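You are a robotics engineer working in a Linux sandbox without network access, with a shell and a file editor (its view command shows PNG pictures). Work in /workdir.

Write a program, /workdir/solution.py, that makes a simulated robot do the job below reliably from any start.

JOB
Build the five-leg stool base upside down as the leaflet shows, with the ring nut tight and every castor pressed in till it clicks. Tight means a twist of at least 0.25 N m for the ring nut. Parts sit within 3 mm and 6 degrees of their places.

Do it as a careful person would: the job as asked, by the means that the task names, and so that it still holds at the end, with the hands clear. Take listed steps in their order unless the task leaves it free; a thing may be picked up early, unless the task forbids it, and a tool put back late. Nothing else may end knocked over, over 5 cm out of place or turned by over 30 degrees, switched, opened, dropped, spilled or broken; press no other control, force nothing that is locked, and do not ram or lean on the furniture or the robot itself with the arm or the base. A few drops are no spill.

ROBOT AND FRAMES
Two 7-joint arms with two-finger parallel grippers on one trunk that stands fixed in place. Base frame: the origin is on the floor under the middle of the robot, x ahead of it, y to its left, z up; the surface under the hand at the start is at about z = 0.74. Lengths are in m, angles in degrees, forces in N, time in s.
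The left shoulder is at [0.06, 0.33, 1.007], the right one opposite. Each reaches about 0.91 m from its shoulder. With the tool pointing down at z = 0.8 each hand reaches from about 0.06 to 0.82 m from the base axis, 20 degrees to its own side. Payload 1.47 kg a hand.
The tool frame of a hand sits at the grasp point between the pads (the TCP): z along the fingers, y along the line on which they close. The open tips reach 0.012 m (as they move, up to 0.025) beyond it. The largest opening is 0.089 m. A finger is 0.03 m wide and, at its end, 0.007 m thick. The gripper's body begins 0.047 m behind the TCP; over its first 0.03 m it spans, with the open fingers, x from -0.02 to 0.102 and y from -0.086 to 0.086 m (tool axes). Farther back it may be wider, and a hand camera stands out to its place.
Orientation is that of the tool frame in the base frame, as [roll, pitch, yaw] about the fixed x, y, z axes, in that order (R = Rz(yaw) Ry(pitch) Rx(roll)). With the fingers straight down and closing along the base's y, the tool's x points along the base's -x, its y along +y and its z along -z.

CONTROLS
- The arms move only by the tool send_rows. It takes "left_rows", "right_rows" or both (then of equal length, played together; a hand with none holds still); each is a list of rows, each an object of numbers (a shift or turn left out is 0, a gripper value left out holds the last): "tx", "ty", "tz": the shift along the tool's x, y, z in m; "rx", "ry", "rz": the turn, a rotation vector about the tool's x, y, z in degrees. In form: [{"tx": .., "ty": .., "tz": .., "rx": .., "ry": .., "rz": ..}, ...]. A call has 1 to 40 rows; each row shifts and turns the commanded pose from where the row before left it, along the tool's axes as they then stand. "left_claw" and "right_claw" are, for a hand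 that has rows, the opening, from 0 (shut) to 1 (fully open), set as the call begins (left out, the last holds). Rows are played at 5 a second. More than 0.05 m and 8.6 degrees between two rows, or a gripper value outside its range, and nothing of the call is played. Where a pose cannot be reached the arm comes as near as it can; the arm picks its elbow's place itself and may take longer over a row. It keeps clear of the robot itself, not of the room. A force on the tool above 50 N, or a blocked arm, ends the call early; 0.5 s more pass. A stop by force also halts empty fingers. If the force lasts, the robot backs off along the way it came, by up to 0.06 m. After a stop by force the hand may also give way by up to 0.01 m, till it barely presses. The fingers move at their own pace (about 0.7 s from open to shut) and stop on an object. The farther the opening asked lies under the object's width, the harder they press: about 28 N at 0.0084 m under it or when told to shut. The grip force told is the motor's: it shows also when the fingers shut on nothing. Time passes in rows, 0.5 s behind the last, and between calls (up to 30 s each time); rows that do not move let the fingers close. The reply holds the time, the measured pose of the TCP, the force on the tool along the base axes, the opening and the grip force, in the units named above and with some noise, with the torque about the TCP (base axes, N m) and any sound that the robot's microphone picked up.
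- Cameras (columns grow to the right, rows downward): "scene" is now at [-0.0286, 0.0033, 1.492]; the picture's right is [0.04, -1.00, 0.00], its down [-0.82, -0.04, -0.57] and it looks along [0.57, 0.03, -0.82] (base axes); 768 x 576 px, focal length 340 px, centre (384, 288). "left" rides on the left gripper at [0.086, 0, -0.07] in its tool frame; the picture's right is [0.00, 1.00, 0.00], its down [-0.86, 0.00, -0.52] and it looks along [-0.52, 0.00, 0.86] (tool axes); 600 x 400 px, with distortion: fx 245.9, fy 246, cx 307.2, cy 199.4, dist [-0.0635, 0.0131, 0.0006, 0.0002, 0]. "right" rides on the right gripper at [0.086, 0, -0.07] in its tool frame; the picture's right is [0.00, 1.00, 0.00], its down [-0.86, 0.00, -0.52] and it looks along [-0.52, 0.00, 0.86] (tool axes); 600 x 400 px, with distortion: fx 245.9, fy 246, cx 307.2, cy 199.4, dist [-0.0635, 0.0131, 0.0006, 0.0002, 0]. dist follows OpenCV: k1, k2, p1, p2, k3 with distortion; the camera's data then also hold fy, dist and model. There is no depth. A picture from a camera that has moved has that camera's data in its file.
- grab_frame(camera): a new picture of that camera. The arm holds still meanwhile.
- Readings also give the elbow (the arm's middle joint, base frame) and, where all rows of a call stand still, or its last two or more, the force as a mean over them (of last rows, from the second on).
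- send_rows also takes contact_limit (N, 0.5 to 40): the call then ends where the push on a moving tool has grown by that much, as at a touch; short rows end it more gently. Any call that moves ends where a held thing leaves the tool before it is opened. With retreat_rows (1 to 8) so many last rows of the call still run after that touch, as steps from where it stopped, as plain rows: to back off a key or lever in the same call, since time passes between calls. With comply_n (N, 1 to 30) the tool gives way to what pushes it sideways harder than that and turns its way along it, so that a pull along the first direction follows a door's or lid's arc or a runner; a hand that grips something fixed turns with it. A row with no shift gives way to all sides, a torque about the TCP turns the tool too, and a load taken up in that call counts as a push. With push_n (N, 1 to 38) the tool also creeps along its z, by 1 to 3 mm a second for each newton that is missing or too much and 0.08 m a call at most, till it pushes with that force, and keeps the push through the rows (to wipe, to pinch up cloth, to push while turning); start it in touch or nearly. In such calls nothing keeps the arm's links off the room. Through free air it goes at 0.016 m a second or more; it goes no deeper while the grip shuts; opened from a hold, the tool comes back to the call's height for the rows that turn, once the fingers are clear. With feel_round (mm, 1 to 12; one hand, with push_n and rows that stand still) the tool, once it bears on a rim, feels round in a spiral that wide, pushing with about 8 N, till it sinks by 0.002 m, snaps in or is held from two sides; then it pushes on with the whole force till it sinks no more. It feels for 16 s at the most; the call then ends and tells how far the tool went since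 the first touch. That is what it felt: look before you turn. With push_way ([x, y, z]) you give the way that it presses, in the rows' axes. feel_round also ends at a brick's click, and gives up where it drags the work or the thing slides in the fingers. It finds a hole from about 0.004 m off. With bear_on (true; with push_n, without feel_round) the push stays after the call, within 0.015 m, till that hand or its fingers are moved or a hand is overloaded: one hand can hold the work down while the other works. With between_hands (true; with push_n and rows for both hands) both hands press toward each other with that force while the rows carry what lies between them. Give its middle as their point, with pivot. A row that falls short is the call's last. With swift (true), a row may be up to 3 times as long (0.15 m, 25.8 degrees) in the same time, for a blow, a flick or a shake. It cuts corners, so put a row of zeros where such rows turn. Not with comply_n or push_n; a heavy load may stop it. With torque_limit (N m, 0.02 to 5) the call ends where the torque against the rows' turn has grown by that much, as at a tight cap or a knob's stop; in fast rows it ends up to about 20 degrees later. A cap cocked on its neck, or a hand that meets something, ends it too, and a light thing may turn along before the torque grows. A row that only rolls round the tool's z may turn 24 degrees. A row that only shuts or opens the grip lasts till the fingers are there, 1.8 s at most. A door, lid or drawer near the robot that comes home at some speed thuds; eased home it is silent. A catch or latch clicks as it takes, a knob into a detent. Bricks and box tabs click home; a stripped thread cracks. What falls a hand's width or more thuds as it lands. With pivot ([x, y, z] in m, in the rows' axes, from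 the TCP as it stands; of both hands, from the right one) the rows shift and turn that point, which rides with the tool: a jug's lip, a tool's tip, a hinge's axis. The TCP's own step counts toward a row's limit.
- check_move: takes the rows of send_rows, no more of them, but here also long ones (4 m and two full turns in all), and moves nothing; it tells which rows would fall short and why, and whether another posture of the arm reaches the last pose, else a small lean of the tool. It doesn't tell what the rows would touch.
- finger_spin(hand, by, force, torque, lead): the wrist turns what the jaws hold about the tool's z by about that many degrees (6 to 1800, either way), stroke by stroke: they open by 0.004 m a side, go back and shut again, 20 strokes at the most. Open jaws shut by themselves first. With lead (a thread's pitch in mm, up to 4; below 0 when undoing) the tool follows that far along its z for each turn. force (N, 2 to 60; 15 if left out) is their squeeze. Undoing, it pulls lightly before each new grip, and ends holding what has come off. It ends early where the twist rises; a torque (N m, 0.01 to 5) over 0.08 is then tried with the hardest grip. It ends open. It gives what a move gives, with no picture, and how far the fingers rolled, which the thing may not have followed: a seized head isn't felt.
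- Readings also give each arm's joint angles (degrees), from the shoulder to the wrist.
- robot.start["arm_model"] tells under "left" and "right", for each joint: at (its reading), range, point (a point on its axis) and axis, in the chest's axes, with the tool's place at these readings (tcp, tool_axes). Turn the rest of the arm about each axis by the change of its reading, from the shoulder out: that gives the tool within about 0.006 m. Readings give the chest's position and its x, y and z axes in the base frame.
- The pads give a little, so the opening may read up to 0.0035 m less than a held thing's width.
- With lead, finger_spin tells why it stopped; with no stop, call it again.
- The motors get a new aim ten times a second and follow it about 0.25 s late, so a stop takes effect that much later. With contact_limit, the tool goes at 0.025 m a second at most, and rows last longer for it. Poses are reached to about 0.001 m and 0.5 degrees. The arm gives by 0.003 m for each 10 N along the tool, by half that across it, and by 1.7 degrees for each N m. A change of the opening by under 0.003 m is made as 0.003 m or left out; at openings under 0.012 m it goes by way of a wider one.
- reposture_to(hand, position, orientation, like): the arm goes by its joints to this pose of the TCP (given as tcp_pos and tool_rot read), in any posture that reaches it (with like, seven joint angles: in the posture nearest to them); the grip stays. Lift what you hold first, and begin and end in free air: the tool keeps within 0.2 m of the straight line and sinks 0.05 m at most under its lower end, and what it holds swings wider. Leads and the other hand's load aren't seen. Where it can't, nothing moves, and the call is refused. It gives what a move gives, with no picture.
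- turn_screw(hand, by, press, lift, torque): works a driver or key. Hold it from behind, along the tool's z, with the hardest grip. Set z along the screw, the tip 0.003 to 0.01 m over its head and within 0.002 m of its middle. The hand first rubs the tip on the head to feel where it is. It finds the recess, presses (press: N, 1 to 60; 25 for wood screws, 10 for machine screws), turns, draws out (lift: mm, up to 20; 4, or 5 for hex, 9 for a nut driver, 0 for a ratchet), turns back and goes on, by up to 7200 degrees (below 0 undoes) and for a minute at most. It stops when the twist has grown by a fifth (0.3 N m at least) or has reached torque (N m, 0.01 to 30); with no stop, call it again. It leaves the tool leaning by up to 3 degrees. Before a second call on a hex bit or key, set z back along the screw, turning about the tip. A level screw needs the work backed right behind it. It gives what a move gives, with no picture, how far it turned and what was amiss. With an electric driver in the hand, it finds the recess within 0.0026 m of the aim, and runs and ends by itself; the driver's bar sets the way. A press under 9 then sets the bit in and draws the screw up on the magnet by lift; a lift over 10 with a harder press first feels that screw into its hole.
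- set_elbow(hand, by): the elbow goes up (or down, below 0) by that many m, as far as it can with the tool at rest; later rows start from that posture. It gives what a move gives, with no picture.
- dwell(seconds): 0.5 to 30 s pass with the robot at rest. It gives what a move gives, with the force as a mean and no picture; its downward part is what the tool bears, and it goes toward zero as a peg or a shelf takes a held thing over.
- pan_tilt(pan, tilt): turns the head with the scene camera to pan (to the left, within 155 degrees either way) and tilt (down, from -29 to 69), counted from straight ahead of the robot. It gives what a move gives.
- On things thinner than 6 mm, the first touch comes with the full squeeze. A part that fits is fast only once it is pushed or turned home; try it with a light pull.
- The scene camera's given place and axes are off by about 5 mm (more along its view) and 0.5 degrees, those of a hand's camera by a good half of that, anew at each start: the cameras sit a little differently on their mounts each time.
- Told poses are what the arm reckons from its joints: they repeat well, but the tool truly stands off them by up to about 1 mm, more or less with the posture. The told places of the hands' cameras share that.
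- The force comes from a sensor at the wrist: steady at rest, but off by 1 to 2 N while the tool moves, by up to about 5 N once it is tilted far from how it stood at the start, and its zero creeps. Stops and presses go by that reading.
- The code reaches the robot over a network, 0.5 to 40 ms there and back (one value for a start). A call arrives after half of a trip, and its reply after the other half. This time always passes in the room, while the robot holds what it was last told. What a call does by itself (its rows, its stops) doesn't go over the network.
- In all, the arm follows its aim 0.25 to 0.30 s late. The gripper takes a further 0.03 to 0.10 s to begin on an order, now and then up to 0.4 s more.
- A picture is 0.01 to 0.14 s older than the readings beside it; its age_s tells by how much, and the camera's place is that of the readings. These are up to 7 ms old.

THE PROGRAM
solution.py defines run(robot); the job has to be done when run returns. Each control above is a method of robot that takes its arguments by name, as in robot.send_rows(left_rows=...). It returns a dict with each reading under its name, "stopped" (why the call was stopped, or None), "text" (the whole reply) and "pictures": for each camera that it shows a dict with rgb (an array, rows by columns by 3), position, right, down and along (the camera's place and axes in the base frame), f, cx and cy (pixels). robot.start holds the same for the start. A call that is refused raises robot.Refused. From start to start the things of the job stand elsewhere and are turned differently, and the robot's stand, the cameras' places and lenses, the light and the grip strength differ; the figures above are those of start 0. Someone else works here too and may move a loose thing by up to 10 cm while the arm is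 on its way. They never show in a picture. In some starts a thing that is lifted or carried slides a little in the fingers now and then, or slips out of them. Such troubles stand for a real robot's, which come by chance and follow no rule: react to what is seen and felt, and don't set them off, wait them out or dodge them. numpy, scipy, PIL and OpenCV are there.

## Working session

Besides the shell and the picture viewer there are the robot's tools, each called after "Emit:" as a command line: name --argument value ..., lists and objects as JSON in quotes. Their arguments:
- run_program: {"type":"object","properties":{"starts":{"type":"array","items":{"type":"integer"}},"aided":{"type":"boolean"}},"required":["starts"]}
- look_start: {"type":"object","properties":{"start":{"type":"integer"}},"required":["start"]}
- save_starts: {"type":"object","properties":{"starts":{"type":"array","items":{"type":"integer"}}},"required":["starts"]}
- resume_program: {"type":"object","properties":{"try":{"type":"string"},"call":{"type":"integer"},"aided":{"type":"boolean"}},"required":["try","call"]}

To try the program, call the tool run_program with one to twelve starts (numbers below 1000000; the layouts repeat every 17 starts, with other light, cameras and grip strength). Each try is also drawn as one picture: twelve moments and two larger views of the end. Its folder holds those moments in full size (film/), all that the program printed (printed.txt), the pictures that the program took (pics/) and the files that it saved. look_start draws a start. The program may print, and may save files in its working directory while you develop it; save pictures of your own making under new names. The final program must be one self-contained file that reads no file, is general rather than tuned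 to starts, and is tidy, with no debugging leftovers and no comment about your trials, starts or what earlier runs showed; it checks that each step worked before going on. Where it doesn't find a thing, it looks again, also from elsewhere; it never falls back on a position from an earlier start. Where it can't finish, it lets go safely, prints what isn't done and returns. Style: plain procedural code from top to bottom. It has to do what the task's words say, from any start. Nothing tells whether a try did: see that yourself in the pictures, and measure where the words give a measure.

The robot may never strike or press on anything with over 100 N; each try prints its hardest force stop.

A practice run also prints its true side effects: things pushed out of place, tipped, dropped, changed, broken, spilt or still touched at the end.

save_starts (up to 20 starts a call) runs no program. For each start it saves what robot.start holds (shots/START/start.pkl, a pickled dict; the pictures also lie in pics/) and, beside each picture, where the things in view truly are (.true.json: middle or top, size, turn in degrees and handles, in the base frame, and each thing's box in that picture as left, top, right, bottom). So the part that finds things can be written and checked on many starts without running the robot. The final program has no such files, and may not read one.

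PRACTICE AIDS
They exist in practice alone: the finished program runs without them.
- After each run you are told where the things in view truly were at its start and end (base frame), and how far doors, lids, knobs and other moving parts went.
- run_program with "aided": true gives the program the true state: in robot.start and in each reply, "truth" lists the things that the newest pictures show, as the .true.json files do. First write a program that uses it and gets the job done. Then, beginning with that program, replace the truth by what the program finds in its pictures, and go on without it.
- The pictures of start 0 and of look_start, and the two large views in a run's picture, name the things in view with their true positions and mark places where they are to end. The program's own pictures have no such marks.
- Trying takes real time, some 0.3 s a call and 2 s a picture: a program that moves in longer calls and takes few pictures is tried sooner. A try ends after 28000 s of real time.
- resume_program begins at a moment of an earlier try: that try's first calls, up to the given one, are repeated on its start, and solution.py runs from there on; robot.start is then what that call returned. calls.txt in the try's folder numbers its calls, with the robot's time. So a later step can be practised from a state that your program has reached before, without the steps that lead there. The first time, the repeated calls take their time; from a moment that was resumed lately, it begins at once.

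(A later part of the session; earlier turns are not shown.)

```bash
cd /workdir && cat src/e_sight.py src/f_finding.py
```

```text
# ---------------------------------------------------------------- pictures

PIXEL_SHIFT = np.array([-0.5, 0.55])
CLOSE_UP = (12, 6, 3, 2.5)


def tip_reach(width):
    """How far the fingertips stand beyond the TCP at this opening."""
    return np.sqrt(0.055 ** 2 - (0.0355 - (FULL_OPENING - width) / 2) ** 2) - 0.030


def hand_boxes(width):
    """Boxes (middles and half sizes, tool frame) that cover the fingers, the body and the camera."""
    half, tip = width / 2, tip_reach(width)
    spans = []
    for side in (1, -1):
        for x, inner, outer, back, front in ((0.015, half, half + 0.007, tip - 0.022, tip),
                                             (0.015, half, half + 0.012, tip - 0.047, tip - 0.022),
                                             (0.016, half, half + 0.04, tip - 0.075, tip - 0.047),
                                             (0.018, 0.02, 0.055 + half / 2, -0.1, tip - 0.075)):
            spans.append([(-x, x), sorted((side * inner, side * outer)), (back, front)])
    spans.append([(-0.022, 0.022), (-0.03, 0.03), (-0.09, -0.047)])
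    spans.append([(-0.04, 0.04), (-0.05, 0.05), (-0.17, -0.077)])
    spans.append([(0.062, 0.104), (-0.02, 0.02), (-0.11, -0.047)])
    spans = np.array(spans)
    return spans.mean(2), (spans[..., 1] - spans[..., 0]) / 2


def camera_of(view):
    """The camera's true pose: the told one, put right by what was learnt of its mount."""
    return view["told"] @ ROBOT["mount"][view["camera"]]


def make_view(camera, picture):
    axes = np.array([picture["right"], picture["down"], picture["along"]]).T
    told = pose(Rotation.from_matrix(axes).as_matrix(), picture["position"])
    smooth = cv2.GaussianBlur(picture["rgb"].astype(np.float32), (0, 0), 0.7)
    slopes = [np.rint(cv2.Sobel(smooth, cv2.CV_32F, dx, 1 - dx, scale=2)).astype(np.int16) for dx in (1, 0)]
    return {
        "camera": camera, "told": told, "rgb": picture["rgb"], "slopes": slopes,
        "grain": float(np.median(np.abs(slopes[0]))) / 16 + 0.25,
        "focus": np.array([picture["f"], picture.get("fy", picture["f"])]),
        "centre": np.array([picture["cx"], picture["cy"]]) + PIXEL_SHIFT,
        "lens": picture.get("dist", np.zeros(5)),
        "hands": {hand: (tool(hand), opening(hand), joints(hand)) for hand in HANDS},
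        "load": [{"kind": part["kind"], "pose": tool(hand) @ part["in_hand"]}
                 for hand, part in ROBOT["held"].items() if hand == camera],
    }


def pixels(view, points):
    """Where points, given in the camera's frame, show in its picture."""
    depth = np.maximum(points[..., 2], 1e-3)
    x, y = np.clip(points[..., 0] / depth, -2, 2), np.clip(points[..., 1] / depth, -2, 2)
    k1, k2, p1, p2, k3 = view["lens"]
    r2 = x * x + y * y
    gain = 1 + r2 * (k1 + r2 * (k2 + r2 * k3))
    bent = np.stack([x * gain + 2 * p1 * x * y + p2 * (r2 + 2 * x * x),
                     y * gain + p1 * (r2 + 2 * y * y) + 2 * p2 * x * y], -1)
    return bent * view["focus"] + view["centre"]


def in_picture(view, spots, margin=3):
    rows, columns = view["rgb"].shape[:2]
    return ((spots > margin) & (spots < np.array([columns, rows]) - 1 - margin)).all(-1)


def sample(image, spots):
    """The image's values at a two-dimensional array of pixel places."""
    return cv2.remap(image, spots.astype(np.float32), None, cv2.INTER_LINEAR, borderMode=cv2.BORDER_REPLICATE)


def behind_hands(view, points, margin=0.0015):
    """Which points (base frame) are hidden from the camera by a hand or an arm."""
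    eye = camera_of(view)[:3, 3]
    hidden = np.zeros(len(points), bool)
    for hand, (frame, width, posture) in view["hands"].items():
        middles, halves = hand_boxes(width)
        if hand == view["camera"]:
            middles, halves = middles[:-1], halves[:-1]
        else:
            centres, radii = arm_balls(hand, posture[None])
            rays = points - eye
            share = np.clip((centres[0] - eye) @ rays.T / (rays * rays).sum(1), 0, 1)
            hidden |= (length(eye + share[..., None] * rays - centres[0][:, None]) < radii[:, None] + 0.01).any(0)
        start = apply(inverse(frame), eye[None])
        rays = apply(inverse(frame), points) - start + 1e-9
        ends = [(middles[:, None] + side * (halves[:, None] + margin) - start) / rays for side in (1, -1)]
        enter, leave = np.minimum(*ends).max(2), np.maximum(*ends).min(2)
        hidden |= ((enter < leave) & (enter < 1) & (leave > 0)).any(0)
    return hidden


RAY_STEPS = np.concatenate([np.arange(0.001, 0.012, 0.0012), np.geomspace(0.013, 0.16, 26)])[:, None, None]


def behind_parts(eye, points, parts):
    """Which points (base frame) are hidden from eye by these parts."""
    hidden = np.zeros(len(points), bool)
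    if len(points):
        trail = points + RAY_STEPS * unit(eye - points)
        low, high = trail.min((0, 1)), trail.max((0, 1))
        for part in parts:
            model = MODELS[part["kind"]]
            skin = apply(part["pose"], model["skin"][:80])
            if (skin.max(0) > low - 0.01).all() and (skin.min(0) < high + 0.01).all():
                hidden |= (distance_to(model, apply(inverse(part["pose"]), trail)) < 0).any(0)
    return hidden


def seen_edges(view, kind, seen_at, others):
    """The visible edge points (part's frame) of a part that stands at seen_at in the camera's frame."""
    camera = camera_of(view)
    model, frame = MODELS[kind], camera @ seen_at
    points, tangents, outward = outline(model, inverse(seen_at)[:3, 3])
    local = apply(seen_at, points)
    keep = in_picture(view, pixels(view, local)) & (local[:, 2] > 0.03)
    keep &= np.abs(np.sum(unit(local) * (tangents @ seen_at[:3, :3].T), 1)) < 0.94
    keep &= distance_to(model, points) < 1.2 * model["cell"]
    lifted = apply(frame, points + 0.9 * model["cell"] * outward)
    keep[keep] = ~behind_hands(view, apply(frame, points[keep]))
    keep[keep] = ~behind_parts(camera[:3, 3], lifted[keep], [{"kind": kind, "pose": frame}, *view["load"], *others])
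    return points[keep], tangents[keep]


def find_edges(view, spots, normals, reach):
    """Along each normal: where the picture has edges (pixels from the spot) and how clear they are."""
    step = 0.5 if reach < 6 else 1.0
    offsets = np.arange(-reach - step, reach + 1.5 * step, step)
    sideways = normals[:, ::-1] * [1, -1]
    trail = spots[:, None] + offsets[:, None] * normals[:, None]
    dx, dy = (sum(sample(slope, trail + aside * sideways[:, None]) for aside in (-1.3, 0, 1.3)) / 48
              for slope in view["slopes"])
    across = length(dx * normals[:, None, None, 0] + dy * normals[:, None, None, 1]) / np.sqrt(3)
    along = length(dx * sideways[:, None, None, 0] + dy * sideways[:, None, None, 1]) / np.sqrt(3)
    before, here, after = across[:, :-2], across[:, 1:-1], across[:, 2:]
    peak = (here > before) & (here >= after)
    places = offsets[1:-1] + step * 0.5 * (after - before) / np.maximum(2 * here - before - after, 1e-6) * peak
    clear = np.maximum(0, here - 1.2 * along[:, 1:-1] - 1.3 * view["grain"])
    return places, peak * clear / (clear + 2.5)


def align(sightings, place, spread, reaches):
    """Fit models' edges to pictures.

    A sighting is (view, kind, parts that may hide it); place(values) gives, for each sighting, the
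    part's pose in the camera's frame; spread is how far each value is expected to be from zero.
    Returns the values and, for each sighting, how many edge points are borne out and how many should show.
    """
    values = np.zeros(len(spread))
    for reach in reaches:
        poses = place(values)
        trials = np.array([place(values + 1e-5 * change) for change in np.eye(len(values))])
        rates, places, clear, owners = [], [], [], []
        for k, (view, kind, others) in enumerate(sightings):
            points, tangents = seen_edges(view, kind, poses[k], others)
            if len(points) == 0:
                continue
            spots = pixels(view, apply(poses[k], points))
            normals = unit(pixels(view, apply(poses[k], points + 1e-4 * tangents)) - spots)[:, ::-1] * [1, -1]
            rates.append(((pixels(view, apply(trials[:, k], points)) - spots) * normals).sum(2).T / 1e-5)
            found = find_edges(view, spots, normals, reach)
            places.append(found[0])
            clear.append(found[1])
            owners += [k] * len(points)
        if not rates:
            return values, np.zeros(len(sightings)), np.zeros(len(sightings))
        rates, places, clear = np.vstack(rates) * spread, np.vstack(places), np.vstack(clear)
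        change = np.zeros(len(values))
        for blur in np.geomspace(reach / 2, max(0.6, reach / 8), 10):
            pull = clear * np.exp(-0.5 * ((places - (rates @ change)[:, None]) / blur) ** 2)
            total = pull.sum(1)
            weight = total / (total + 0.2)
            goal = (pull * places).sum(1) / (total + 1e-9)
            weighted = rates.T * weight / 2.0
            change = np.linalg.solve(weighted @ rates + np.eye(len(values)), weighted @ goal - values / spread)
        values = values + change * spread
    return values, np.bincount(owners, weight, len(sightings)), np.bincount(owners, None, len(sightings))


def in_si(spread):
    """Shifts in mm and turns in degrees, as metres and radians."""
    return np.array(spread) * ([0.001] * 3 + [np.pi / 180] * 3)


def refit(part, views, spread, reaches=(8, 4, 2.5), others=(), axes=None, riders=()):
    """A part's pose fitted to pictures, with the share of its edge points that they bear out.

    The spread is in mm and degrees, along axes or else the base's. Riders are parts that move along,
    each with the play that it has in its own frame; they are fitted too.
    """
    group, middle = [part] + [rider for rider, _ in riders], pose(axes, middle_of(part))
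    cameras = np.array([inverse(camera_of(view)) for view in views]).reshape(-1, 1, 4, 4)
    members = inverse(middle) @ np.array([member["pose"] for member in group])

    def poses_at(values):
        plays = nudge(np.vstack([np.zeros(6), values[6:].reshape(-1, 6)]))
        return middle @ nudge(values[:6]) @ members @ plays

    sightings = [(view, member["kind"], without([*group, *others], member)) for view in views for member in group]
    spreads = in_si([spread] + [play for _, play in riders]).ravel()
    values, *counts = align(sightings, lambda values: (cameras @ poses_at(values)).reshape(-1, 4, 4), spreads, reaches)
    borne, due = np.reshape(counts, (2, -1, len(group))).sum(1)
    fits = [{"kind": member["kind"], "pose": frame, "share": good / max(count, 50)}
            for member, frame, good, count in zip(group, poses_at(values), borne, due)]
    return {**fits[0], "riders": fits[1:]}


def calibrate(views, hub):
    """Learn how a camera sits on its mount from its pictures of the hub; False where they don't agree."""
    camera, points = views[0]["camera"], MODELS["hub"]["skin"][:60]
    fits = [refit(hub, [view], (5, 5, 5, 1, 1, 3), CLOSE_UP) for view in views]
    seen = [pixels(view, apply(inverse(camera_of(view)) @ fit["pose"], points)) for view, fit in zip(views, fits)]
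    spread = in_si([(3, 3, 3, 0.35, 0.35, 0.35), (3, 3, 0.3, 0.02, 0.02, 2)]).ravel()

    def misses(values):
        mount, slide = nudge(values.reshape(2, 6))
        spots = [pixels(view, apply(inverse(view["told"] @ mount) @ hub["pose"] @ slide, points)) for view in views]
        return np.append(np.subtract(spots, seen) / 2, values / spread)

    result = optimize.least_squares(misses, np.zeros(12), x_scale=spread)
    if min(fit["share"] for fit in fits) < 0.3 or result.fun[:-12].std() > 0.5:
        return False
    ROBOT["mount"][camera] = nudge(result.x[:6])
    return True
# ---------------------------------------------------------------- finding things

PAINTS = ("black", "tyre", "white", "orange", "brass", "wood", "edge")
VOXEL = 0.004

# The ways in which each kind of thing may lie, and the turns about the upright to try for each.
LIES = {
    "leaflet": [(turn(Y, 30), range(-24, 25, 3))],
    "tray": [(np.eye(4), range(-30, 31, 3))],
    "board": [(np.eye(4), range(-45, 46, 3))],
    "hub": [(np.eye(4), range(0, 72, 6))],
    "plate": [(np.eye(4), [0])],
    "nut": [(np.eye(4), [0]), (turn(Y, 90), range(0, 180, 15))],
    "leg": [(turn(X, roll), range(first, first + 180, 5)) for roll in (0, 90, -90, 180) for first in (0, 180)],
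    "castor": [(lie, range(0, 360, 15)) for lie in
               [turn(Y, pitch) for pitch in (3, -127, -96, 70, 120, 170)] + [turn(X, 90), turn(X, -90)]],
    "insert": [(np.eye(4), [0]), (turn(Y, 180), [0])]
              + [(turn(Y, 81.5), range(first, first + 180, 20)) for first in (0, 180)],
}

# What a fit needs to count: its share of edges and its tint; and how many guesses are tried at one place.
PROOF = {"tray": (0.15, 0.3, 2), "board": (0.15, 0.3, 2), "hub": (0.25, 0, 2), "plate": (0.3, 0.35, 2),
         "nut": (0.25, 0.6, 2), "leg": (0.3, 0.4, 6), "castor": (0.3, 0.5, 1), "insert": (0.3, 0.25, 4)}
WAYS = unit(np.random.default_rng(0).normal(size=(400, 3)))
RACK_HOLES = np.array([[0.084 * k - 0.182, -0.088, 0.015] for k in range(5)])


def ramp(values, zero, one):
    return np.clip((values - zero) / (one - zero), 0, 1)


def grid_of(xs, ys, z):
    return np.stack(np.broadcast_arrays(xs[:, None], ys[None], z), -1).astype(np.float32)


def robot_mask(view):
    """Where the picture shows a hand or an arm."""
    mask = np.zeros(view["rgb"].shape[:2], np.uint8)
    back = inverse(camera_of(view))
    corners = np.array([[x, y, z] for x in (-1, 1) for y in (-1, 1) for z in (-1, 1)])
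    for hand, (frame, width, posture) in view["hands"].items():
        middles, halves = hand_boxes(width)
        shapes = list(apply(back @ frame, middles[:, None] + (halves[:, None] + 0.002) * corners))
        if hand == view["camera"]:
            shapes = shapes[:-2]
        else:
            centres, radii = arm_balls(hand, posture[None])
            balls = apply(back, centres[0])[:, None] + radii[:, None, None] * corners
            shapes += [np.vstack(pair) for pair in zip(balls, balls[1:])]
        for shape in shapes:
            if shape[:, 2].min() > 0.005:
                cv2.fillConvexPoly(mask, cv2.convexHull(pixels(view, shape).astype(np.int32)), 1)
    return mask


def shown(view, points, mask):
    """Where points (base frame) lie in the picture, and how much that view counts for them."""
    local = apply(inverse(camera_of(view)).astype(np.float32), points)
    spots = pixels(view, local)
    free = in_picture(view, spots) & (local[..., 2] > 0.05) & (sample(mask, spots) == 0)
    return spots, free * (camera_of(view)[2, 3] - points[..., 2]) ** 2 / length(local) ** 3


def even_colours(view, mask):
    """The picture's colours as shares of the bare table's."""
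    rgb = cv2.GaussianBlur(view["rgb"].astype(np.float32), (0, 0), 0.8) + 3
    table = grid_of(ROOM["front"] + np.arange(0.02, 0.6, 0.008), np.arange(ROOM["wall"], 0.62, 0.008), ROOM["table"])
    spots, weight = shown(view, table, mask)
    colours = sample(rgb, spots)[weight > 0] if weight.any() else rgb.reshape(-1, 3)
    level = np.percentile(colours[:, 0], 60)
    grey = colours[(colours[:, 2] > 0.8 * colours[:, 0]) & (colours[:, 0] > 0.6 * level)]
    rgb /= level * (np.median(grey / grey[:, :1], 0) if len(grey) > 20 else 1)
    around = cv2.medianBlur((np.clip(rgb[::4, ::4, 0], 0.8, 1.3) * 150).astype(np.uint8), 21) / np.float32(150)
    return rgb / cv2.resize(around, rgb.shape[1::-1])[..., None]


def paint_maps(view):
    """For each paint, how well each pixel fits it (0 to 255), and the robot's mask."""
    if "paints" not in view:
        mask = robot_mask(view)
        red, green, blue = np.moveaxis(even_colours(view, mask), -1, 0)
        greenness, blueness = green / red, blue / red
        slope = length(np.hypot(*np.float32(view["slopes"]))) / 28 / (view["rgb"].mean(2) + 20)
        maps = [ramp(red, 0.68, 0.48) * ramp(blueness, 0.6, 0.75),
                ramp(red, 0.25, 0.45) * ramp(red, 0.98, 0.82) * ramp(blueness, 0.8, 0.92),
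                ramp(blue, 1.02, 1.22),
                ramp(greenness, 0.72, 0.6),
                ramp(blueness, 0.56, 0.46) * ramp(greenness, 0.6, 0.7),
                ramp(blueness, 0.86, 0.76) * ramp(greenness, 0.62, 0.72),
                cv2.GaussianBlur(cv2.dilate(ramp(slope, 0.015, 0.05), np.ones((2, 2))), (0, 0), 1.0)]
        view["paints"] = (255 * np.stack(maps, -1)).astype(np.uint8), mask
    return view["paints"]


def paint_volume(views, low, high):
    """For each paint and voxel over a patch of the table, the share of the views that show the paint there."""
    xs, ys = (np.arange(a, b, VOXEL) for a, b in zip(low, high))
    layers = []
    for z in ROOM["table"] + np.arange(0, 0.112, VOXEL):
        total, weights = 0, 0.2
        for view in views:
            maps, mask = paint_maps(view)
            spots, weight = shown(view, grid_of(xs, ys, z), mask)
            total, weights = total + sample(maps, spots) * weight[..., None], weights + weight
        layers.append((total / weights[..., None]).astype(np.uint8))
    return {"paints": np.ascontiguousarray(np.moveaxis(layers, -1, 0)), "low": np.array(low), "views": views}


def resting(kind, lie, height):
    """The pose of a thing that lies so, with its middle over the origin and its lowest point at height."""
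    model = MODELS[kind]
    x, y, _ = apply(lie, model["middle"][None])[0]
    return shift(-x, -y, height - apply(lie, model["skin"])[:, 2].min()) @ lie


def marks_of(kind, frame):
    """Groups of points by which a thing is known from above: each with its places, paints and weight."""
    model, body = MODELS[kind], [{"kind": kind, "pose": frame}]
    skin, edges = apply(frame, model["skin"]), apply(frame, model["edges"])
    top = ROOM["table"] + 0.105
    faces = np.flatnonzero((model["normals"] @ frame[2, :3] > 0.45) & (skin[:, 2] < top) & (model["paints"] != "steel"))
    faces = faces[:200][~behind_parts(frame[:3, 3] + 9 * Z, skin[faces[:200]] + 0.003 * Z, body)][:100]
    paints = np.array([PAINTS.index(paint if paint in PAINTS else "edge") for paint in model["paints"][faces]])
    lifted = apply(frame, model["edges"] + model["cell"] * model["outward"])
    edges = edges[~behind_parts(frame[:3, 3] + 9 * Z, lifted, body) & (edges[:, 2] < top)]
    edges = edges[::len(edges) // 100 + 1]

    rim = cv2.convexHull(skin[skin[:, 2] < top, :2].astype(np.float32))[:, 0]
    steps = np.concatenate([[0], np.cumsum(length(np.roll(rim, -1, 0) - rim))])
    along = np.linspace(0, steps[-1], 40, endpoint=False)
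    rim = np.stack([np.interp(along, steps[:-1], values, period=steps[-1]) for values in rim.T], 1)
    rim += 0.009 * unit(np.roll(rim, -1, 0) - np.roll(rim, 1, 0))[:, ::-1] * [1, -1]
    nearest = length(rim[:, None] - skin[faces, :2]).argmin(1)
    return [(skin[faces], paints, 0.1 if kind == "hub" else 0.7),
            (edges, np.full(len(edges), PAINTS.index("edge")), 0.9 if kind == "hub" else 0.5),
            (np.column_stack([rim, skin[faces[nearest], 2]]), paints[nearest], -0.5)]


def guesses(volume, kind):
    """Poses at which the volume's paints look like this kind of thing, with their scores, the best first."""
    rows, columns = volume["paints"].shape[2:]
    margin, found = 75, []
    padded = np.pad(volume["paints"], ((0, 0), (0, 0), (margin, margin), (margin, margin)))
    for lie, headings in LIES[kind]:
        best, which, frames = np.zeros((rows, columns), np.float32), np.zeros((rows, columns), int), []
        for height in [0.0] if kind in ("leaflet", "hub", *BOARDS) else [0.002, 0.019 if kind == "plate" else 0.014]:
            frame = resting(kind, lie, ROOM["table"] + height)
            marks = marks_of(kind, frame)
            for heading in headings:
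                score = np.zeros((rows, columns), np.float32)
                for points, paints, weight in marks:
                    cells = np.rint((apply(turn(Z, heading), points) - ROOM["table"] * Z) / VOXEL).astype(int)
                    total = np.zeros((rows, columns), np.uint16)
                    for (i, j, k), paint in zip(cells + [margin, margin, 0], paints):
                        total += padded[paint, max(k, 0), i:i + rows, j:j + columns]
                    score += total * np.float32(weight / 255 / len(points))
                which[score > best] = len(frames)
                best = np.maximum(best, score)
                frames.append(turn(Z, heading) @ frame)
        for cell in np.argwhere((best == ndimage.maximum_filter(best, 5)) & (best > 0.15)):
            found.append((float(best[tuple(cell)]), shift(*(volume["low"] + VOXEL * cell)) @ frames[which[tuple(cell)]]))
    return sorted(found, key=lambda guess: -guess[0])


def best_views(views, point, count):
    weights = np.array([shown(view, point[None, None], paint_maps(view)[1])[1].item() for view in views])
    return [views[k] for k in np.argsort(-weights)[:count] if weights[k] > 0]


def overlap(part, things):
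    """The share of a part's surface that lies inside the room's walls or in the place of another part."""
    skin = apply(part["pose"], MODELS[part["kind"]]["skin"][:300])
    rivals = [thing for thing in things if thing["kind"] not in BOARDS or part["kind"] in BOARDS]
    return np.mean((gap_to(rivals, skin, 0.002) < 0.001) | (room_gap(skin) < -0.006))


def tint(part, views, things):
    """How well the pictures' colours suit a part at its pose, from 0 to 1."""
    model, total, count = MODELS[part["kind"]], 0.0, 1e-6
    known = np.flatnonzero(np.isin(model["paints"], PAINTS))[:500]
    points, normals = apply(part["pose"], model["skin"][known]), model["normals"][known] @ part["pose"][:3, :3].T
    paints = np.array([PAINTS.index(paint) for paint in model["paints"][known]], int)
    for view in views:
        eye = camera_of(view)[:3, 3]
        spots = pixels(view, apply(inverse(camera_of(view)), points))
        seen = in_picture(view, spots) & (np.sum(normals * unit(eye - points), 1) > 0.4) & (normals[:, 2] > 0.3)
        seen[seen] = ~behind_hands(view, points[seen])
        seen[seen] = ~behind_parts(eye, (points + 0.001 * normals)[seen], [part, *things])
        if seen.any():
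            total += sample(paint_maps(view)[0], spots[None, seen])[0, np.arange(seen.sum()), paints[seen]].sum() / 255
            count += seen.sum()
    return total / count if len(known) else 1.0


def facing(kind):
    """For each of the ways to look at a model, how much of each surface point shows."""
    model = MODELS[kind]
    if "facing" not in model:
        points, normals, body = model["skin"][:300], model["normals"][:300], [{"kind": kind, "pose": np.eye(4)}]
        model["facing"] = np.array([np.maximum(0, normals @ way - 0.15)
                                    * ~behind_parts(way, points + 0.001 * normals, body) for way in WAYS], np.float32)
    return model["facing"]


def castor_likeness(frames, shaded, count):
    """How well the light and dark of a castor at each pose matches the pictures."""
    model, total, area = MODELS["castor"], 0, 1
    base, gain = np.where(model["paints"][:count] == "black", [[0.26], [0.09]], [[0.55], [0.3]])
    want = np.log(base + gain * np.maximum(0, frames[:, 2, :3] @ model["normals"][:count].T)).astype(np.float32)
    for view, image in shaded:
        seen = (inverse(camera_of(view)) @ frames).astype(np.float32)
        way = -np.einsum("nij,ni->nj", seen[:, :3, :3], apply(seen, model["middle"][None])[:, 0])
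        spots = pixels(view, apply(seen, model["skin"][:count].astype(np.float32)))
        shade, grey, free = np.moveaxis(sample(image, spots), -1, 0)
        weight = facing("castor")[(way @ WAYS.T).argmax(1), :count] * free * in_picture(view, spots)
        size = weight.sum(1) + 1e-3
        weight /= size[:, None]
        a, b = (values - (weight * values).sum(1, keepdims=True) for values in (shade, want))
        pattern = (weight * a * b).sum(1) / np.sqrt(((weight * a * a).sum(1) + 0.01) * ((weight * b * b).sum(1) + 0.01))
        level = (weight * grey * np.exp(-0.5 * ((shade - want) / 0.3) ** 2)).sum(1)
        total, area = total + (pattern + level) / 2 * size, area + size
    return total / area


def jiggled(frames, distance, degrees, dice):
    """Castor poses shaken about their middles; every fourth is also spun about one of its axes."""
    spins = dice.normal(size=(len(frames), 3)) * degrees
    count = len(spins[1::4])
    spins[1::4] += np.eye(3)[dice.integers(0, 3, count)] * dice.uniform(-180, 180, (count, 1))
    moves = np.tile(np.eye(4), (len(frames), 1, 1))
    moves[:, :3, :3] = Rotation.from_rotvec(spins, degrees=True).as_matrix()
    moves[:, :3, 3] = dice.normal(size=(len(frames), 3)) * distance
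    middle = shift(*MODELS["castor"]["middle"])
    return frames @ middle @ moves @ inverse(middle)


def castor_poses(frame, views):
    """Up to three different poses near this one at which the pictures' shades look like a castor."""
    shaded, dice = [], np.random.default_rng(0)
    for view in views:
        mask = paint_maps(view)[1]
        red, green, blue = np.moveaxis(even_colours(view, mask), -1, 0)
        shaded.append((view, np.stack([np.log(green), ramp(blue / red, 0.72, 0.86), 1 - mask], -1).astype(np.float32)))
    frames = np.vstack([[frame] * 50, jiggled(np.array([frame] * 3000), 0.006, 150, dice)])
    scores = castor_likeness(frames, shaded, 100)
    for keep, tries, step in ((300, 8, 5), (200, 8, 4), (100, 12, 3), (50, 16, 2.5), (25, 16, 2), (12, 24, 1.5)):
        best = frames[np.argsort(-scores)[:keep]]
        frames = jiggled(np.repeat(best, tries, 0), step / 1000, 2.6 * step, dice)
        frames[::tries] = best
        scores = castor_likeness(frames, shaded, 100 if keep > 50 else 300).reshape(keep, tries)
        frames, scores = frames[tries * np.arange(keep) + scores.argmax(1)], scores.max(1)
    chosen = []
    for k in np.argsort(-scores):
        if scores[k] > 0.42 and all(turn_between(frames[k], earlier) > 12 for earlier in chosen):
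            chosen.append(frames[k])
    return chosen[:3]


def rolled(frame, degrees):
    """A castor's pose turned about its axle."""
    return frame @ WHEEL @ turn(Y, degrees) @ inverse(WHEEL)


def castor_fit(guess, views, things):
    """A castor's wheels are fitted first, then its stem: in a hole of the rack, or where it shows."""
    def best_of(frames, spread, reaches):
        fits = [refit({"kind": "castor", "pose": frame}, views, spread, reaches, things) for frame in frames]
        return max(fits, key=lambda fit: fit["share"], default={**guess, "share": 0})

    fit = best_of(castor_poses(guess["pose"], views), (3, 3, 3, 5, 5, 5), (6, 4, 2.5))
    if fit["share"] < 0.25:
        return fit
    frames = np.array([rolled(fit["pose"], degrees) for degrees in range(-70, 71)])
    for tray in parts_of("tray"):
        misses = length(frames[:, None, :3, 3] - apply(tray["pose"], RACK_HOLES)).min(1)
        if misses.min() < 0.008:
            return {**fit, "pose": frames[misses.argmin()], "firm": True}
    return best_of([best_of(frames[::10], (1, 1, 1, 3, 3, 3), (3, 2.5))["pose"]], (2, 2, 2, 3, 3, 3), (3, 2.5, 2.5))


def level_fit(guess, views, things):
    """A free fit, replaced by one that stands level if the pictures suit that as well."""
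    kind = guess["kind"]
    if kind in (*BOARDS, "hub"):
        return {**refit(guess, views, (8, 8, 0.1, 0.05, 0.05, 3), (10, 6, 4, 3, 2.5), things), "firm": True}
    fit = refit(guess, views, (4, 4, 5, 8, 8, 8), (10, 6, 4, 3, 2.5), things)
    if fit["share"] > 0.25 and angle_between(fit["pose"][:3, 2], Z) < 25:
        level = shift(*middle_of(fit)) @ turn(Z, heading_of(fit["pose"][:3, 0])) @ shift(*-MODELS[kind]["middle"])
        for frame, rise in ((grounded(kind, level), 0.1), (level, 2)):
            trial = refit({"kind": kind, "pose": frame}, views, (3, 3, rise, 0.05, 0.05, 2), (5, 3, 2.5), things)
            if trial["share"] > 0.88 * fit["share"]:
                return {**trial, "firm": True}
    return fit


def proven(fit, views, things):
    """Whether the pictures' edges and colours bear a fit out; its tint is noted."""
    least_share, least_tint, _ = PROOF[fit["kind"]]
    fit["tint"] = min(tint(fit, views, things), 0.7)
    return fit["share"] > 0.5 or (fit["share"] > least_share and fit["tint"] > least_tint)


def find(volume, kind, count, things):
    """Up to count things of a kind, apart from these things, that the volume's pictures bear out."""
    fits, tried = [], np.zeros((0, 3))
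    least_share, _, per_place = PROOF[kind]
    for _, frame in guesses(volume, kind):
        guess = {"kind": kind, "pose": frame}
        middle, sure = middle_of(guess), [fit for fit in fits if fit["share"] > least_share + 0.12]
        if len(tried) == per_place * (count + 3) + 10 or (len(sure) >= count and len(tried) > count + 1):
            break
        if middle[0] < ROOM["front"] - 0.015 or np.sum(length(tried - middle) < 0.03) >= per_place:
            continue
        below = middle - np.arange(0, 0.08, 0.01)[:, None] * Z
        if overlap(guess, things + sure) > 0.3 or gap_to(without(things + sure, *parts_of(*BOARDS)), below).min() < 0:
            continue
        views = best_views(volume["views"], middle, 5)
        if len(views) < 2:
            continue
        tried = np.vstack([tried, middle])
        fit = (castor_fit if kind == "castor" else level_fit)(guess, views, things)
        if proven(fit, views, things) and overlap(fit, things + sure) < 0.12:
            fits.append(fit)
    found = []
    for fit in sorted(fits, key=lambda fit: -fit["share"] - 0.4 * fit["tint"]):
        if len(found) < count and overlap(fit, things + found) < 0.12:
            found.append({"firm": False, "state": "loose", "base": None, "shunned": [], **fit})
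    return found
```

```bash
cd /workdir && cat src/g_motion.py src/h_grasps.py
```

```text
# ---------------------------------------------------------------- moving

CAMERA_ON_TOOL = shift(0.0863, 0, -0.0707) @ turn(Y, -31.14) @ turn(Z, 90)


def hand_points(width):
    """Points on the outside of a hand at this opening (tool frame)."""
    points = []
    for middle, half in zip(*hand_boxes(width)):
        spacing = 0.009 if middle[2] > -0.04 else 0.02
        axes = [np.linspace(-1, 1, int(2 * size / spacing) + 2) for size in half]
        grid = np.stack(np.meshgrid(*axes), -1).reshape(-1, 3)
        points.append(middle + half * grid[np.abs(grid).max(1) == 1])
    return np.vstack(points)


def clearance(frames, points, things):
    """For each pose, how near these points of it come to the room, the arms' feet or things."""
    result = [np.zeros(0)]
    for first in range(0, len(frames), 200):
        placed = apply(frames[first:first + 200], points)
        feet = [length((placed - shoulder(hand))[..., :2]) - 0.07 for hand in HANDS]
        result.append(np.minimum.reduce([room_gap(placed), gap_to(things, placed, 0.022), *feet]).min(1))
    return np.concatenate(result)


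def rows_between(start, end, step):
    """Rows that carry the tool from one pose to another along a straight line."""
    way = inverse(start) @ end
    spin = Rotation.from_matrix(way[:3, :3]).as_rotvec()
    count = min(36, int(max(length(way[:3, 3]) / step, np.degrees(length(spin)) / 8)) + 1)
    rows = []
    for k in range(count):
        move = Rotation.from_rotvec(-spin * k / count).apply(way[:3, 3])
        values = np.concatenate([move, np.degrees(spin)]) / count
        rows.append(dict(zip(("tx", "ty", "tz", "rx", "ry", "rz"), values.tolist())))
    return rows


def play(hand, rows, width=None, **options):
    """Play rows; returns why they were stopped, or None."""
    if width is not None:
        options[hand + "_claw"] = float(np.clip(width / FULL_OPENING, 0, 1))
    return command("send_rows", **{hand + "_rows": rows}, **options)["stopped"]


def glide(hand, target, step=0.025, **options):
    return play(hand, rows_between(tool(hand), target, step) + [{}], **options)


def set_opening(hand, width):
    play(hand, [{}] * 3, width)


def way_is_clear(hand, start, end, points, things):
    """Whether the arm and these points of the hand stay clear between two postures."""
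    postures = np.linspace(start, end, int(np.abs(end - start).max() / 0.05) + 6)
    gap = arm_gap(hand, postures, joints(other(hand)))
    if gap.min() < min(0.024, gap[0], gap[-1]) - 0.004:
        return False
    tools = forward(hand, postures)[0]
    gone = np.cumsum(length(np.diff(tools[:, :3, 3], axis=0, prepend=tools[:1, :3, 3])))
    gap = clearance(tools, points, things)
    need = np.minimum(gap[0] + 0.1 * gone, gap[-1] + 0.1 * (gone[-1] - gone)) - 0.003
    return (gap > np.minimum(need, 0.018)).all()


def rest_pose(hand):
    if hand == "left":
        return downward((0.42, 0.54, 1.08), 15)
    return downward((0.46, ROOM["wall"] + 0.2, 1.12), 0)


def detours(hand, target):
    """Tool poses to go by: over the way's two ends, drawn in toward the resting place, and that place."""
    rest, frames = rest_pose(hand), [rest_pose(hand), downward((0.45, shoulder(hand)[1] / 2, 1.05), 0)]
    for end in (tool(hand), target):
        inward = (rest[:3, 3] - end[:3, 3]) * [1, 1, 0]
        frames += [shift(*(share * inward + rise * Z)) @ end
                   for share, rise in ((0, 0.05), (0.1, 0.1), (0.3, 0.17), (0.7, max(0, 1.05 - end[2, 3])))]
        frames.append(downward(end[:3, 3] + 0.3 * inward + 0.15 * Z, heading_of(end[:3, 3] - shoulder(hand))))
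    return np.array(frames)


def travel(hand, target, then=None):
    """Bring the tool to a pose through free air, in an easy posture; False where there is no way."""
    here, beside, load = joints(hand), joints(other(hand)), ROBOT["held"].get(hand)
    points, things = hand_points(opening(hand)), without(ROOM["parts"], load)
    if load:
        points = np.vstack([points, apply(load["in_hand"], MODELS[load["kind"]]["skin"][:250])])
    goal, cost = postures_for(hand, target[None], beside, here, None if then is None else then[None])
    if np.isinf(cost[0]):
        return False
    frames = detours(hand, target)
    postures, cost = postures_for(hand, frames, beside, (here + goal[0]) / 2)
    usable = np.isfinite(cost) & (clearance(frames, points, things) > 0.02)
    stops = [(target, goal[0]), (None, here), *zip(frames[usable], postures[usable])]
    routes, reached = [(0.0, 0.0, [1])], set()
    while routes:
        _, spent, route = heapq.heappop(routes)
        posture = stops[route[-1]][1]
        if route[-1] in reached or (route[1:] and not way_is_clear(hand, stops[route[-2]][1], posture, points, things)):
            continue
        if route[-1] == 0:
            return all(swing(hand, *stops[k]) for k in route[1:])
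        reached.add(route[-1])
        for k, (_, onward) in enumerate(stops):
            total = spent + 0.6 + length(onward - posture)
            heapq.heappush(routes, (total + length(goal[0] - onward) + 0.6 * (k > 0), total, route + [k]))
    return False


def swing(hand, target, posture):
    """Go by the joints; a way that the robot turns down is split in two."""
    stops = [(target, posture)]
    while stops:
        frame, like = stops[-1]
        angles = Rotation.from_matrix(frame[:3, :3]).as_euler("xyz", degrees=True)
        try:
            reply = command("reposture_to", hand=hand, position=frame[:3, 3].tolist(),
                            orientation=angles.tolist(), like=np.degrees(like).tolist())
        except ROBOT["link"].Refused:
            if np.abs(like - joints(hand)).max() < 0.3:
                return False
            halfway = (like + joints(hand)) / 2
            stops.append((forward(hand, halfway[None])[0][0], halfway))
            continue
        require(not reply["stopped"], f"the {hand} arm was stopped on its way")
        stops.pop()
    return True


def go(hand, target, then=None):
    require(travel(hand, target, then), f"there is no free way for the {hand} arm")


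def park(hand):
    if length(tool(hand)[:3, 3] - rest_pose(hand)[:3, 3]) > 0.02:
        go(hand, rest_pose(hand))
    ROBOT["rest"][hand] = joints(hand)


# ---------------------------------------------------------------- looking

def look(camera):
    """A new picture, taken once the arm has come to rest."""
    if camera in HANDS:
        play(camera, [{}])
    return make_view(camera, command("grab_frame", camera=camera)["pictures"][camera])


def look_around(hand, point, distance, count):
    """Up to count pictures of a point from different sides."""
    park(other(hand))
    views, outward = [], heading_of(point - shoulder(hand))
    for side, pitch in ((-80, 5), (0, 31), (80, 5), (140, 15), (-140, 15), (-45, 30), (45, 30), (0, 55), (0, 5)):
        frame = downward((0, 0, 0), outward + side, pitch)
        frame = shift(*(point - apply(frame @ CAMERA_ON_TOOL, distance * Z[None])[0])) @ frame
        if len(views) < count and travel(hand, frame):
            views.append(look(hand))
    return views


def look_everywhere():
    """Pictures of the whole table, from both hands and the head."""
    near, far, wall = max(0.43, ROOM["front"] + 0.14), min(0.68, ROOM["front"] + 0.38), ROOM["wall"]
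    rounds = {"left": [(near + 0.02, 0.45, 0, 0), (far + 0.02, 0.47, 0, 31), (far, 0.42, -90, 0),
                       (near, 0.42, -90, 0), (near + 0.06, 0.2, -30, 20)],
              "right": [(near + 0.02, wall + 0.24, 0, 0), (near, wall + 0.19, -90, 20), (far, wall + 0.19, -90, 20),
                        (far + 0.02, wall + 0.22, 0, 31), (far, wall + 0.27, 90, 0), (near, wall + 0.28, 90, 0),
                        (near + 0.08, -0.04, 30, 20)]}
    views = []
    for hand in HANDS:
        park(other(hand))
        for x, y, heading, pitch in rounds[hand]:
            if travel(hand, downward((x, y, ROOM["table"] + 0.26), heading, pitch)):
                views.append(look(hand))
    park("right")
    return views + [look("scene")]


def whole_table(views):
    return paint_volume(views, (ROOM["front"] - 0.1, ROOM["wall"] - 0.04), (ROOM["front"] + 0.7, 0.8))


def nearer_hand(point):
    return min(HANDS, key=lambda hand: length(point - shoulder(hand)) + 0.25 * (hand in ROBOT["held"]))


def note_found(part, fit):
    move(part, fit["pose"])
    part["firm"] = fit.get("firm", False)


def hunt(part):
    """Find a part that may not be where it was: at that place, around it, then on the whole table."""
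    point, things = np.append(middle_of(part)[:2], ROOM["table"] + 0.03), things_but(part)
    for hand in HANDS:
        if hand not in ROBOT["held"] and opening(hand) < 0.06:
            set_opening(hand, FULL_OPENING)
    views = look_around(nearer_hand(point), point, 0.3, 3)
    fit = level_fit(part, views, things) if views[1:] else None
    found = [fit] if fit and fit["share"] > 0.45 and proven(fit, views, things) else []
    if views and not found:
        found = find(paint_volume(views, point[:2] - 0.2, point[:2] + 0.2), part["kind"], 1, things)
    found = found or find(whole_table(views + look_everywhere()), part["kind"], 1, things)
    require(found, f"a {part['kind']} is not to be found")
    note_found(part, found[0])


def look_again():
    """Look at the whole table anew, and find the loose parts that are no longer where they were."""
    volume = whole_table(look_everywhere())
    for part in parts_of("leg", "plate", "nut", "insert", "castor", state="loose"):
        views = best_views(volume["views"], middle_of(part), 5)
        if views and refit(part, views, (2, 2, 2, 3, 3, 3), others=things_but(part))["share"] < 0.28:
            for fit in find(volume, part["kind"], 1, things_but(part)):
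                note_found(part, fit)
# ---------------------------------------------------------------- choosing grasps

ROUND = range(0, 360, 15)
STOP_COST = 4.0


def pinch(frame, width, depth, cost, use="fit", aside=0.0, spare=0.012):
    """A grasp whose pads close on the origin of frame, with the tips depth beyond it.

    Its use is to fit the part, only to carry it, to pass it to the other hand, or to fetch it from a bad place.
    """
    return {"pose": frame @ shift(aside, 0, depth - tip_reach(width)), "width": width, "open": width + spare,
            "cost": cost, "use": use}


def leg_grasps():
    grasps = []
    for x in (0.072, 0.1, 0.13, 0.16):
        width, top, cost = 0.0385 - 0.06 * x, 0.0488 - 0.121 * x, ((x - 0.085) / 0.06) ** 2
        for heading in (180, 0):
            for pitch in (-15, 0, 15, 30, 45):
                frame = downward((x, 0, top - (0.012 if x < 0.11 else 0.008)), heading, pitch)
                use = "fit" if x < 0.08 and 0 <= pitch <= 30 else "carry"
                grasps.append(pinch(frame, width, 0.011, cost + 1.2 * (heading == 0 and use == "fit"), use))
    for side in (1, -1):
        frame = shift(0.155, 0.006 * side, 0.015) @ turn(X, -90 * side) @ downward((0, 0, 0), 0)
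        grasps.append(pinch(frame, 0.031, 0.011, 1, "pass", spare=0.016))
    return grasps


def insert_grasps():
    grasps = [pinch(downward((0, 0, 0.0283), heading, pitch), 0.0232, 0.007, abs(pitch) / 60)
              for heading in ROUND for pitch in (-15, 0, 15, 30)]
    return grasps + [pinch(downward((0, 0, 0.0283), heading, pitch), 0.0232, 0.005, 1.5, "carry", aside)
                     for heading in ROUND[::2] for pitch in (-50, -35, 45, 60, 80) for aside in (-0.007, 0.007)]


def castor_grasps():
    grasps = []
    for heading in (180, 0):
        for pitch in range(-135, 136, 15):
            use, cost = "fit" if abs(pitch) <= 30 else "carry", min(1, abs(pitch) / 60)
            grasps.append(pinch(downward((0.014, 0, 0.059), heading, pitch), 0.048, 0.012, cost + (heading == 0) / 2, use))
            if abs(pitch) <= 105:
                grasps.append(pinch(downward((0.0175, 0, 0.059), heading + 90, pitch), 0.0545, 0.012, 1, "carry"))
    return grasps


GRASPS = {
    "hub": [pinch(downward((0, 0, 0.064), heading, pitch), 0.0385, 0.011, pitch / 60)
            for heading in ROUND for pitch in (0, 15, 30)],
    "leg": leg_grasps(),
    "plate": [pinch(downward((0, 0, 0.012), heading, pitch), 0.052, 0.0058 - pitch / 4000, pitch / 20)
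              for heading in ROUND for pitch in (0, 10, 20)],
    "nut": [pinch(downward((0, 0, 0.01), heading, pitch), 0.055, 0.0062 - pitch / 4000, pitch / 20)
            for heading in ROUND for pitch in (0, 10, 20, 35)],
    "insert": insert_grasps(),
    "castor": castor_grasps(),
}
PRESSING = [grasp for grasp in GRASPS["castor"] if grasp["use"] == "fit"]

# Points of each part round which the fingers may close when none of the grasps above can be had.
HANDLES = {"hub": [(0, 0, 0.064)], "plate": [(0, 0, 0.012)], "nut": [(0, 0, 0.01)],
           "leg": [(x, 0, 0.032 - 0.1 * x) for x in (0.02, 0.05, 0.08, 0.11, 0.14, 0.17)] + [(0.2024, 0, 0.028)],
           "insert": [(0, 0, 0.013), (0, 0, 0.028)], "castor": [(0.0192, 0, 0.059), (0, 0, 0.035), (0, 0, 0.015)]}


def effort(tools, width, things, hands=HANDS):
    """How hard it is for each hand, open to width, to come to each tool pose."""
    _, first, back = np.unique(tools.reshape(-1, 16).round(4) + 0.0, axis=0, return_index=True, return_inverse=True)
    tools, points = tools.reshape(-1, 4, 4)[first], hand_points(width)
    lean = angle_between(tools[:, :3, 2], -Z)
    cost = np.where(lean < 76, (lean / 45) ** 2, np.inf)
    for backed, need in ((0.0, 0.0005), (0.025, 0.003), (0.05, 0.005), (0.075, 0.008)):
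        live = np.isfinite(cost)
        gap = clearance(tools[live] @ shift(z=-backed), points, things)
        cost[live] += np.where(gap > need, (np.maximum(0, need + 0.005 - gap) / 0.005) ** 2, np.inf)
    live, result = np.isfinite(cost), np.array([cost] * len(hands))
    for costs, hand in zip(result, hands):
        costs[live] += postures_for(hand, tools[live], ROBOT["rest"][other(hand)], then=shift(z=0.07) @ tools[live])[1]
        costs += (np.maximum(0, ROBOT["arm"][hand]["side"] * tools[:, 1, 3] - 0.1) / 0.1) ** 2
    return result[:, back.ravel()]


def efforts(frames, grasps, things):
    """The effort for each hand of holding a part at each of these poses with each grasp."""
    result = np.zeros((len(HANDS), len(frames), len(grasps)))
    widths, poses = (np.array([grasp[key] for grasp in grasps]) for key in ("open", "pose"))
    for width in np.unique(widths):
        tools = np.array(frames)[:, None] @ poses[widths == width]
        result[:, :, widths == width] = effort(tools, width, things).reshape(len(HANDS), len(frames), -1)
    return result + [grasp["cost"] for grasp in grasps]


def pick_efforts(part, grasps, things):
    """The effort of each grasp on a part where it is, for each hand; grasps that failed there count more."""
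    cost = efforts([part["pose"]], grasps, things)[:, 0]
    for hand, failed in part["shunned"]:
        tools = part["pose"] @ np.array([grasp["pose"] for grasp in grasps])
        near = (length(tools[:, :3, 3] - failed[:3, 3]) < 0.015) & (np.abs(tools - failed).max((1, 2)) < 0.5)
        cost[HANDS.index(hand), near] += 2
    if holder_of(part):
        cost[HANDS.index(holder_of(part))] = np.inf
        cost[:, ~used_to(grasps, "fit")] = np.inf
    return cost


def fetching_grasps(part):
    """The easiest of all the ways in which the pads meet opposite sides of a part as it lies."""
    model, grasps = MODELS[part["kind"]], []
    turns = pose(part["pose"][:3, :3].T) @ np.array([downward((0, 0, 0), heading, pitch, roll) for heading in ROUND
                                                     for pitch in range(-45, 61, 15) for roll in range(-30, 31, 10)])
    for handle in HANDLES[part["kind"]]:
        near = length(model["skin"] - handle) < 0.045
        points = (model["skin"][near] - handle) @ turns[:, :3, :3]
        normals = model["normals"][near] @ turns[:, :3, :3]
        for depth in (0.011, 0.006):
            between = (np.abs(points[..., 0]) < 0.015) & (points[..., 2] < depth)
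            sides = np.array([np.where(between, side * points[..., 1], -1) for side in (1, -1)])
            reach = sides.max(2)
            touch = (sides > reach[..., None] - 0.001)[..., None]
            spots, ways = ((touch * values).sum(2) / touch.sum(2) for values in (points, normals))
            slant, wedge = angle_between(spots[0] - spots[1], Y), length(ways[0] + ways[1]) / 2
            cost = 1.5 + slant / 15 + wedge / 0.15 + length(handle - model["middle"]) / 0.04 + (depth < 0.01)
            for k in np.flatnonzero((slant < 35) & (wedge < 0.3) & (reach.sum(0) < 0.07)):
                frame = shift(*handle) @ turns[k] @ shift(y=(reach[0, k] - reach[1, k]) / 2)
                grasps.append(pinch(frame, 0.004 * np.ceil(reach[:, k].sum() / 0.004), depth, cost[k], "fetch", spare=0.01))
    cost = pick_efforts(part, grasps, things_but()).min(0)
    return [grasps[k] for k in np.argsort(cost)[:16] if np.isfinite(cost[k])]


def used_to(grasps, *uses):
    return np.array([grasp["use"] in uses for grasp in grasps], bool)


def holder_of(part):
    return next((hand for hand, held in ROBOT["held"].items() if held is part), None)


# ---------------------------------------------------------------- choosing places

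LEG_SEATS = [turn(Z, 72 * k) @ shift(0.035) for k in range(5)]
SOCKET = shift(0.2024)
INSERT_SEAT, CASTOR_SEAT = SOCKET @ shift(z=0.0155), SOCKET @ shift(z=0.0237)


def place_at(seat, base=None, cost=0.0, uses=("fit",), giver=None):
    """A pose for a part, on another part or in the room, and the grasps with which it may be brought there.

    With a giver, the part is held at that pose for the other hand.
    """
    return {"seat": seat, "base": base, "cost": cost, "uses": uses, "giver": giver}


def pose_of(place):
    return place["seat"] if place["base"] is None else place["base"]["pose"] @ place["seat"]


def table_places(part, things):
    """Places on the table where a part can lie clear of these things: as it rests, or as it lay and may topple."""
    kind = part["kind"]
    solids, skin = without(things, *parts_of(*BOARDS)), MODELS[kind]["skin"][:150]
    lies = [turn(Y, 52), turn(Y, -129), turn(X, 90), turn(X, -90)] if kind == "castor" else [np.eye(4)]
    if kind == "insert":
        lies.append(turn(Y, 81.5))
    costs = np.repeat([0] * len(lies) + [3], 12)
    if all(angle_between(lie[2, :3], part["pose"][2, :3]) > 8 for lie in lies):
        lies.append(pose(part["pose"][:3, :3]))
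    lies = np.array([turn(Z, yaw) @ resting(kind, lie, ROOM["table"]) for lie in lies for yaw in ROUND[::2]])
    spots = grid_of(ROOM["front"] + np.arange(0.07, 0.42, 0.02), np.arange(-0.3, 0.58, 0.02), ROOM["table"] + 0.02)
    spots = spots.reshape(-1, 3)
    score = gap_to(solids, spots, 0.09) - 0.1 * length(spots[:, :2] - [0.45, 0.0])
    places, used = [], 0
    while used < (4 if kind in ("castor", "insert") else 6) and np.isfinite(score.max()):
        spot = spots[score.argmax()]
        frames = grounded(kind, shift(*spot[:2]) @ lies)
        body = apply(frames, skin)
        wider = body + 0.012 * unit((body - spot) * [1, 1, 0])
        good = (np.ptp(floor_under(np.hstack([body, wider])), axis=1) == 0) & (wider[..., 0].min(1) > ROOM["front"])
        good &= (gap_to(solids, body).min(1) > 0.015) & (room_gap(body + 0.05 * Z).min(1) > 0.04)
        places += [place_at(frames[k], None, costs[k], ("fit", "carry", "fetch")) for k in np.flatnonzero(good)]
        used += good.any()
        score[length(spots - spot) < (0.11 if good.any() else 0.03)] = -np.inf
    return places


def stopovers(part):
    """Places where a part can wait to be taken anew: the table or, for a leg on its side, the other hand."""
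    places = table_places(part, things_but(part))
    if part["kind"] == "leg" and abs(part["pose"][2, 2]) < 0.7:
        for yaw in (-25, 0, 25, 155, 180, 205):
            for roll in (-45, 45):
                frame = shift(0.47, 0, ROOM["table"] + 0.16) @ turn(Z, yaw) @ turn(X, roll) @ shift(-0.11)
                places.append(place_at(frame, uses=("pass",), giver="right" if frame[1, 2] > 0 else "left"))
    return places


def place_efforts(places, grasps, things):
    """For each hand, place and grasp: the effort of bringing a part there, and that of taking it from there."""
    takes = efforts([pose_of(place) for place in places], grasps, things)
    gives = takes - [grasp["cost"] for grasp in grasps]
    for k, place in enumerate(places):
        gives[:, k, ~used_to(grasps, *place["uses"])] = np.inf
        if place["giver"]:
            side = HANDS.index(place["giver"])
            gives[1 - side, k] = takes[side, k] = takes[1 - side, k, ~used_to(grasps, "fit")] = np.inf
    return gives + np.array([[place["cost"]] for place in places]), takes


def plan(part, goals):
    """The first carry of the easiest way to a goal: hand, grasp, and stopovers with their costs from there on."""
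    grasps, things, stops = GRASPS[part["kind"]], things_but(part), []
    picks = pick_efforts(part, grasps, things)
    onward = place_efforts(goals, grasps, things)[0].min(1)
    if (picks + onward).min() > STOP_COST + 1.5 and not holder_of(part):
        stops, extra = stopovers(part), fetching_grasps(part)
        if extra:
            grasps, picks = grasps + extra, np.hstack([picks, pick_efforts(part, extra, things)])
            onward = np.hstack([onward, place_efforts(goals, extra, things)[0].min(1)])
    if stops:
        gives, takes = place_efforts(stops, grasps, things)
        for _ in range(3):
            values = (takes + onward[:, None]).min((0, 2)) + STOP_COST
            onward = np.minimum(onward, (gives + values[:, None]).min(1))
        stops = [{**stop, "cost": stop["cost"] + value} for stop, value in zip(stops, values) if np.isfinite(value)]
    total = picks + onward
    if np.isinf(total.min()):
        return None
    side, best = np.unravel_index(total.argmin(), total.shape)
    return HANDS[side], grasps[best], stops


def by_ease(hand, places):
    """The places to which the hand can bring the part as it now holds it, the easiest first."""
    part = ROBOT["held"][hand]
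    places = [place for place in places if place["giver"] in (None, hand) and part["grasp"]["use"] in place["uses"]]
    if not places:
        return []
    tools = np.array([pose_of(place) for place in places]) @ inverse(part["in_hand"])
    cost = effort(tools, part["grasp"]["open"], things_but(), [hand])[0] + [place["cost"] for place in places]
    return [places[k] for k in np.argsort(cost) if np.isfinite(cost[k])]
```

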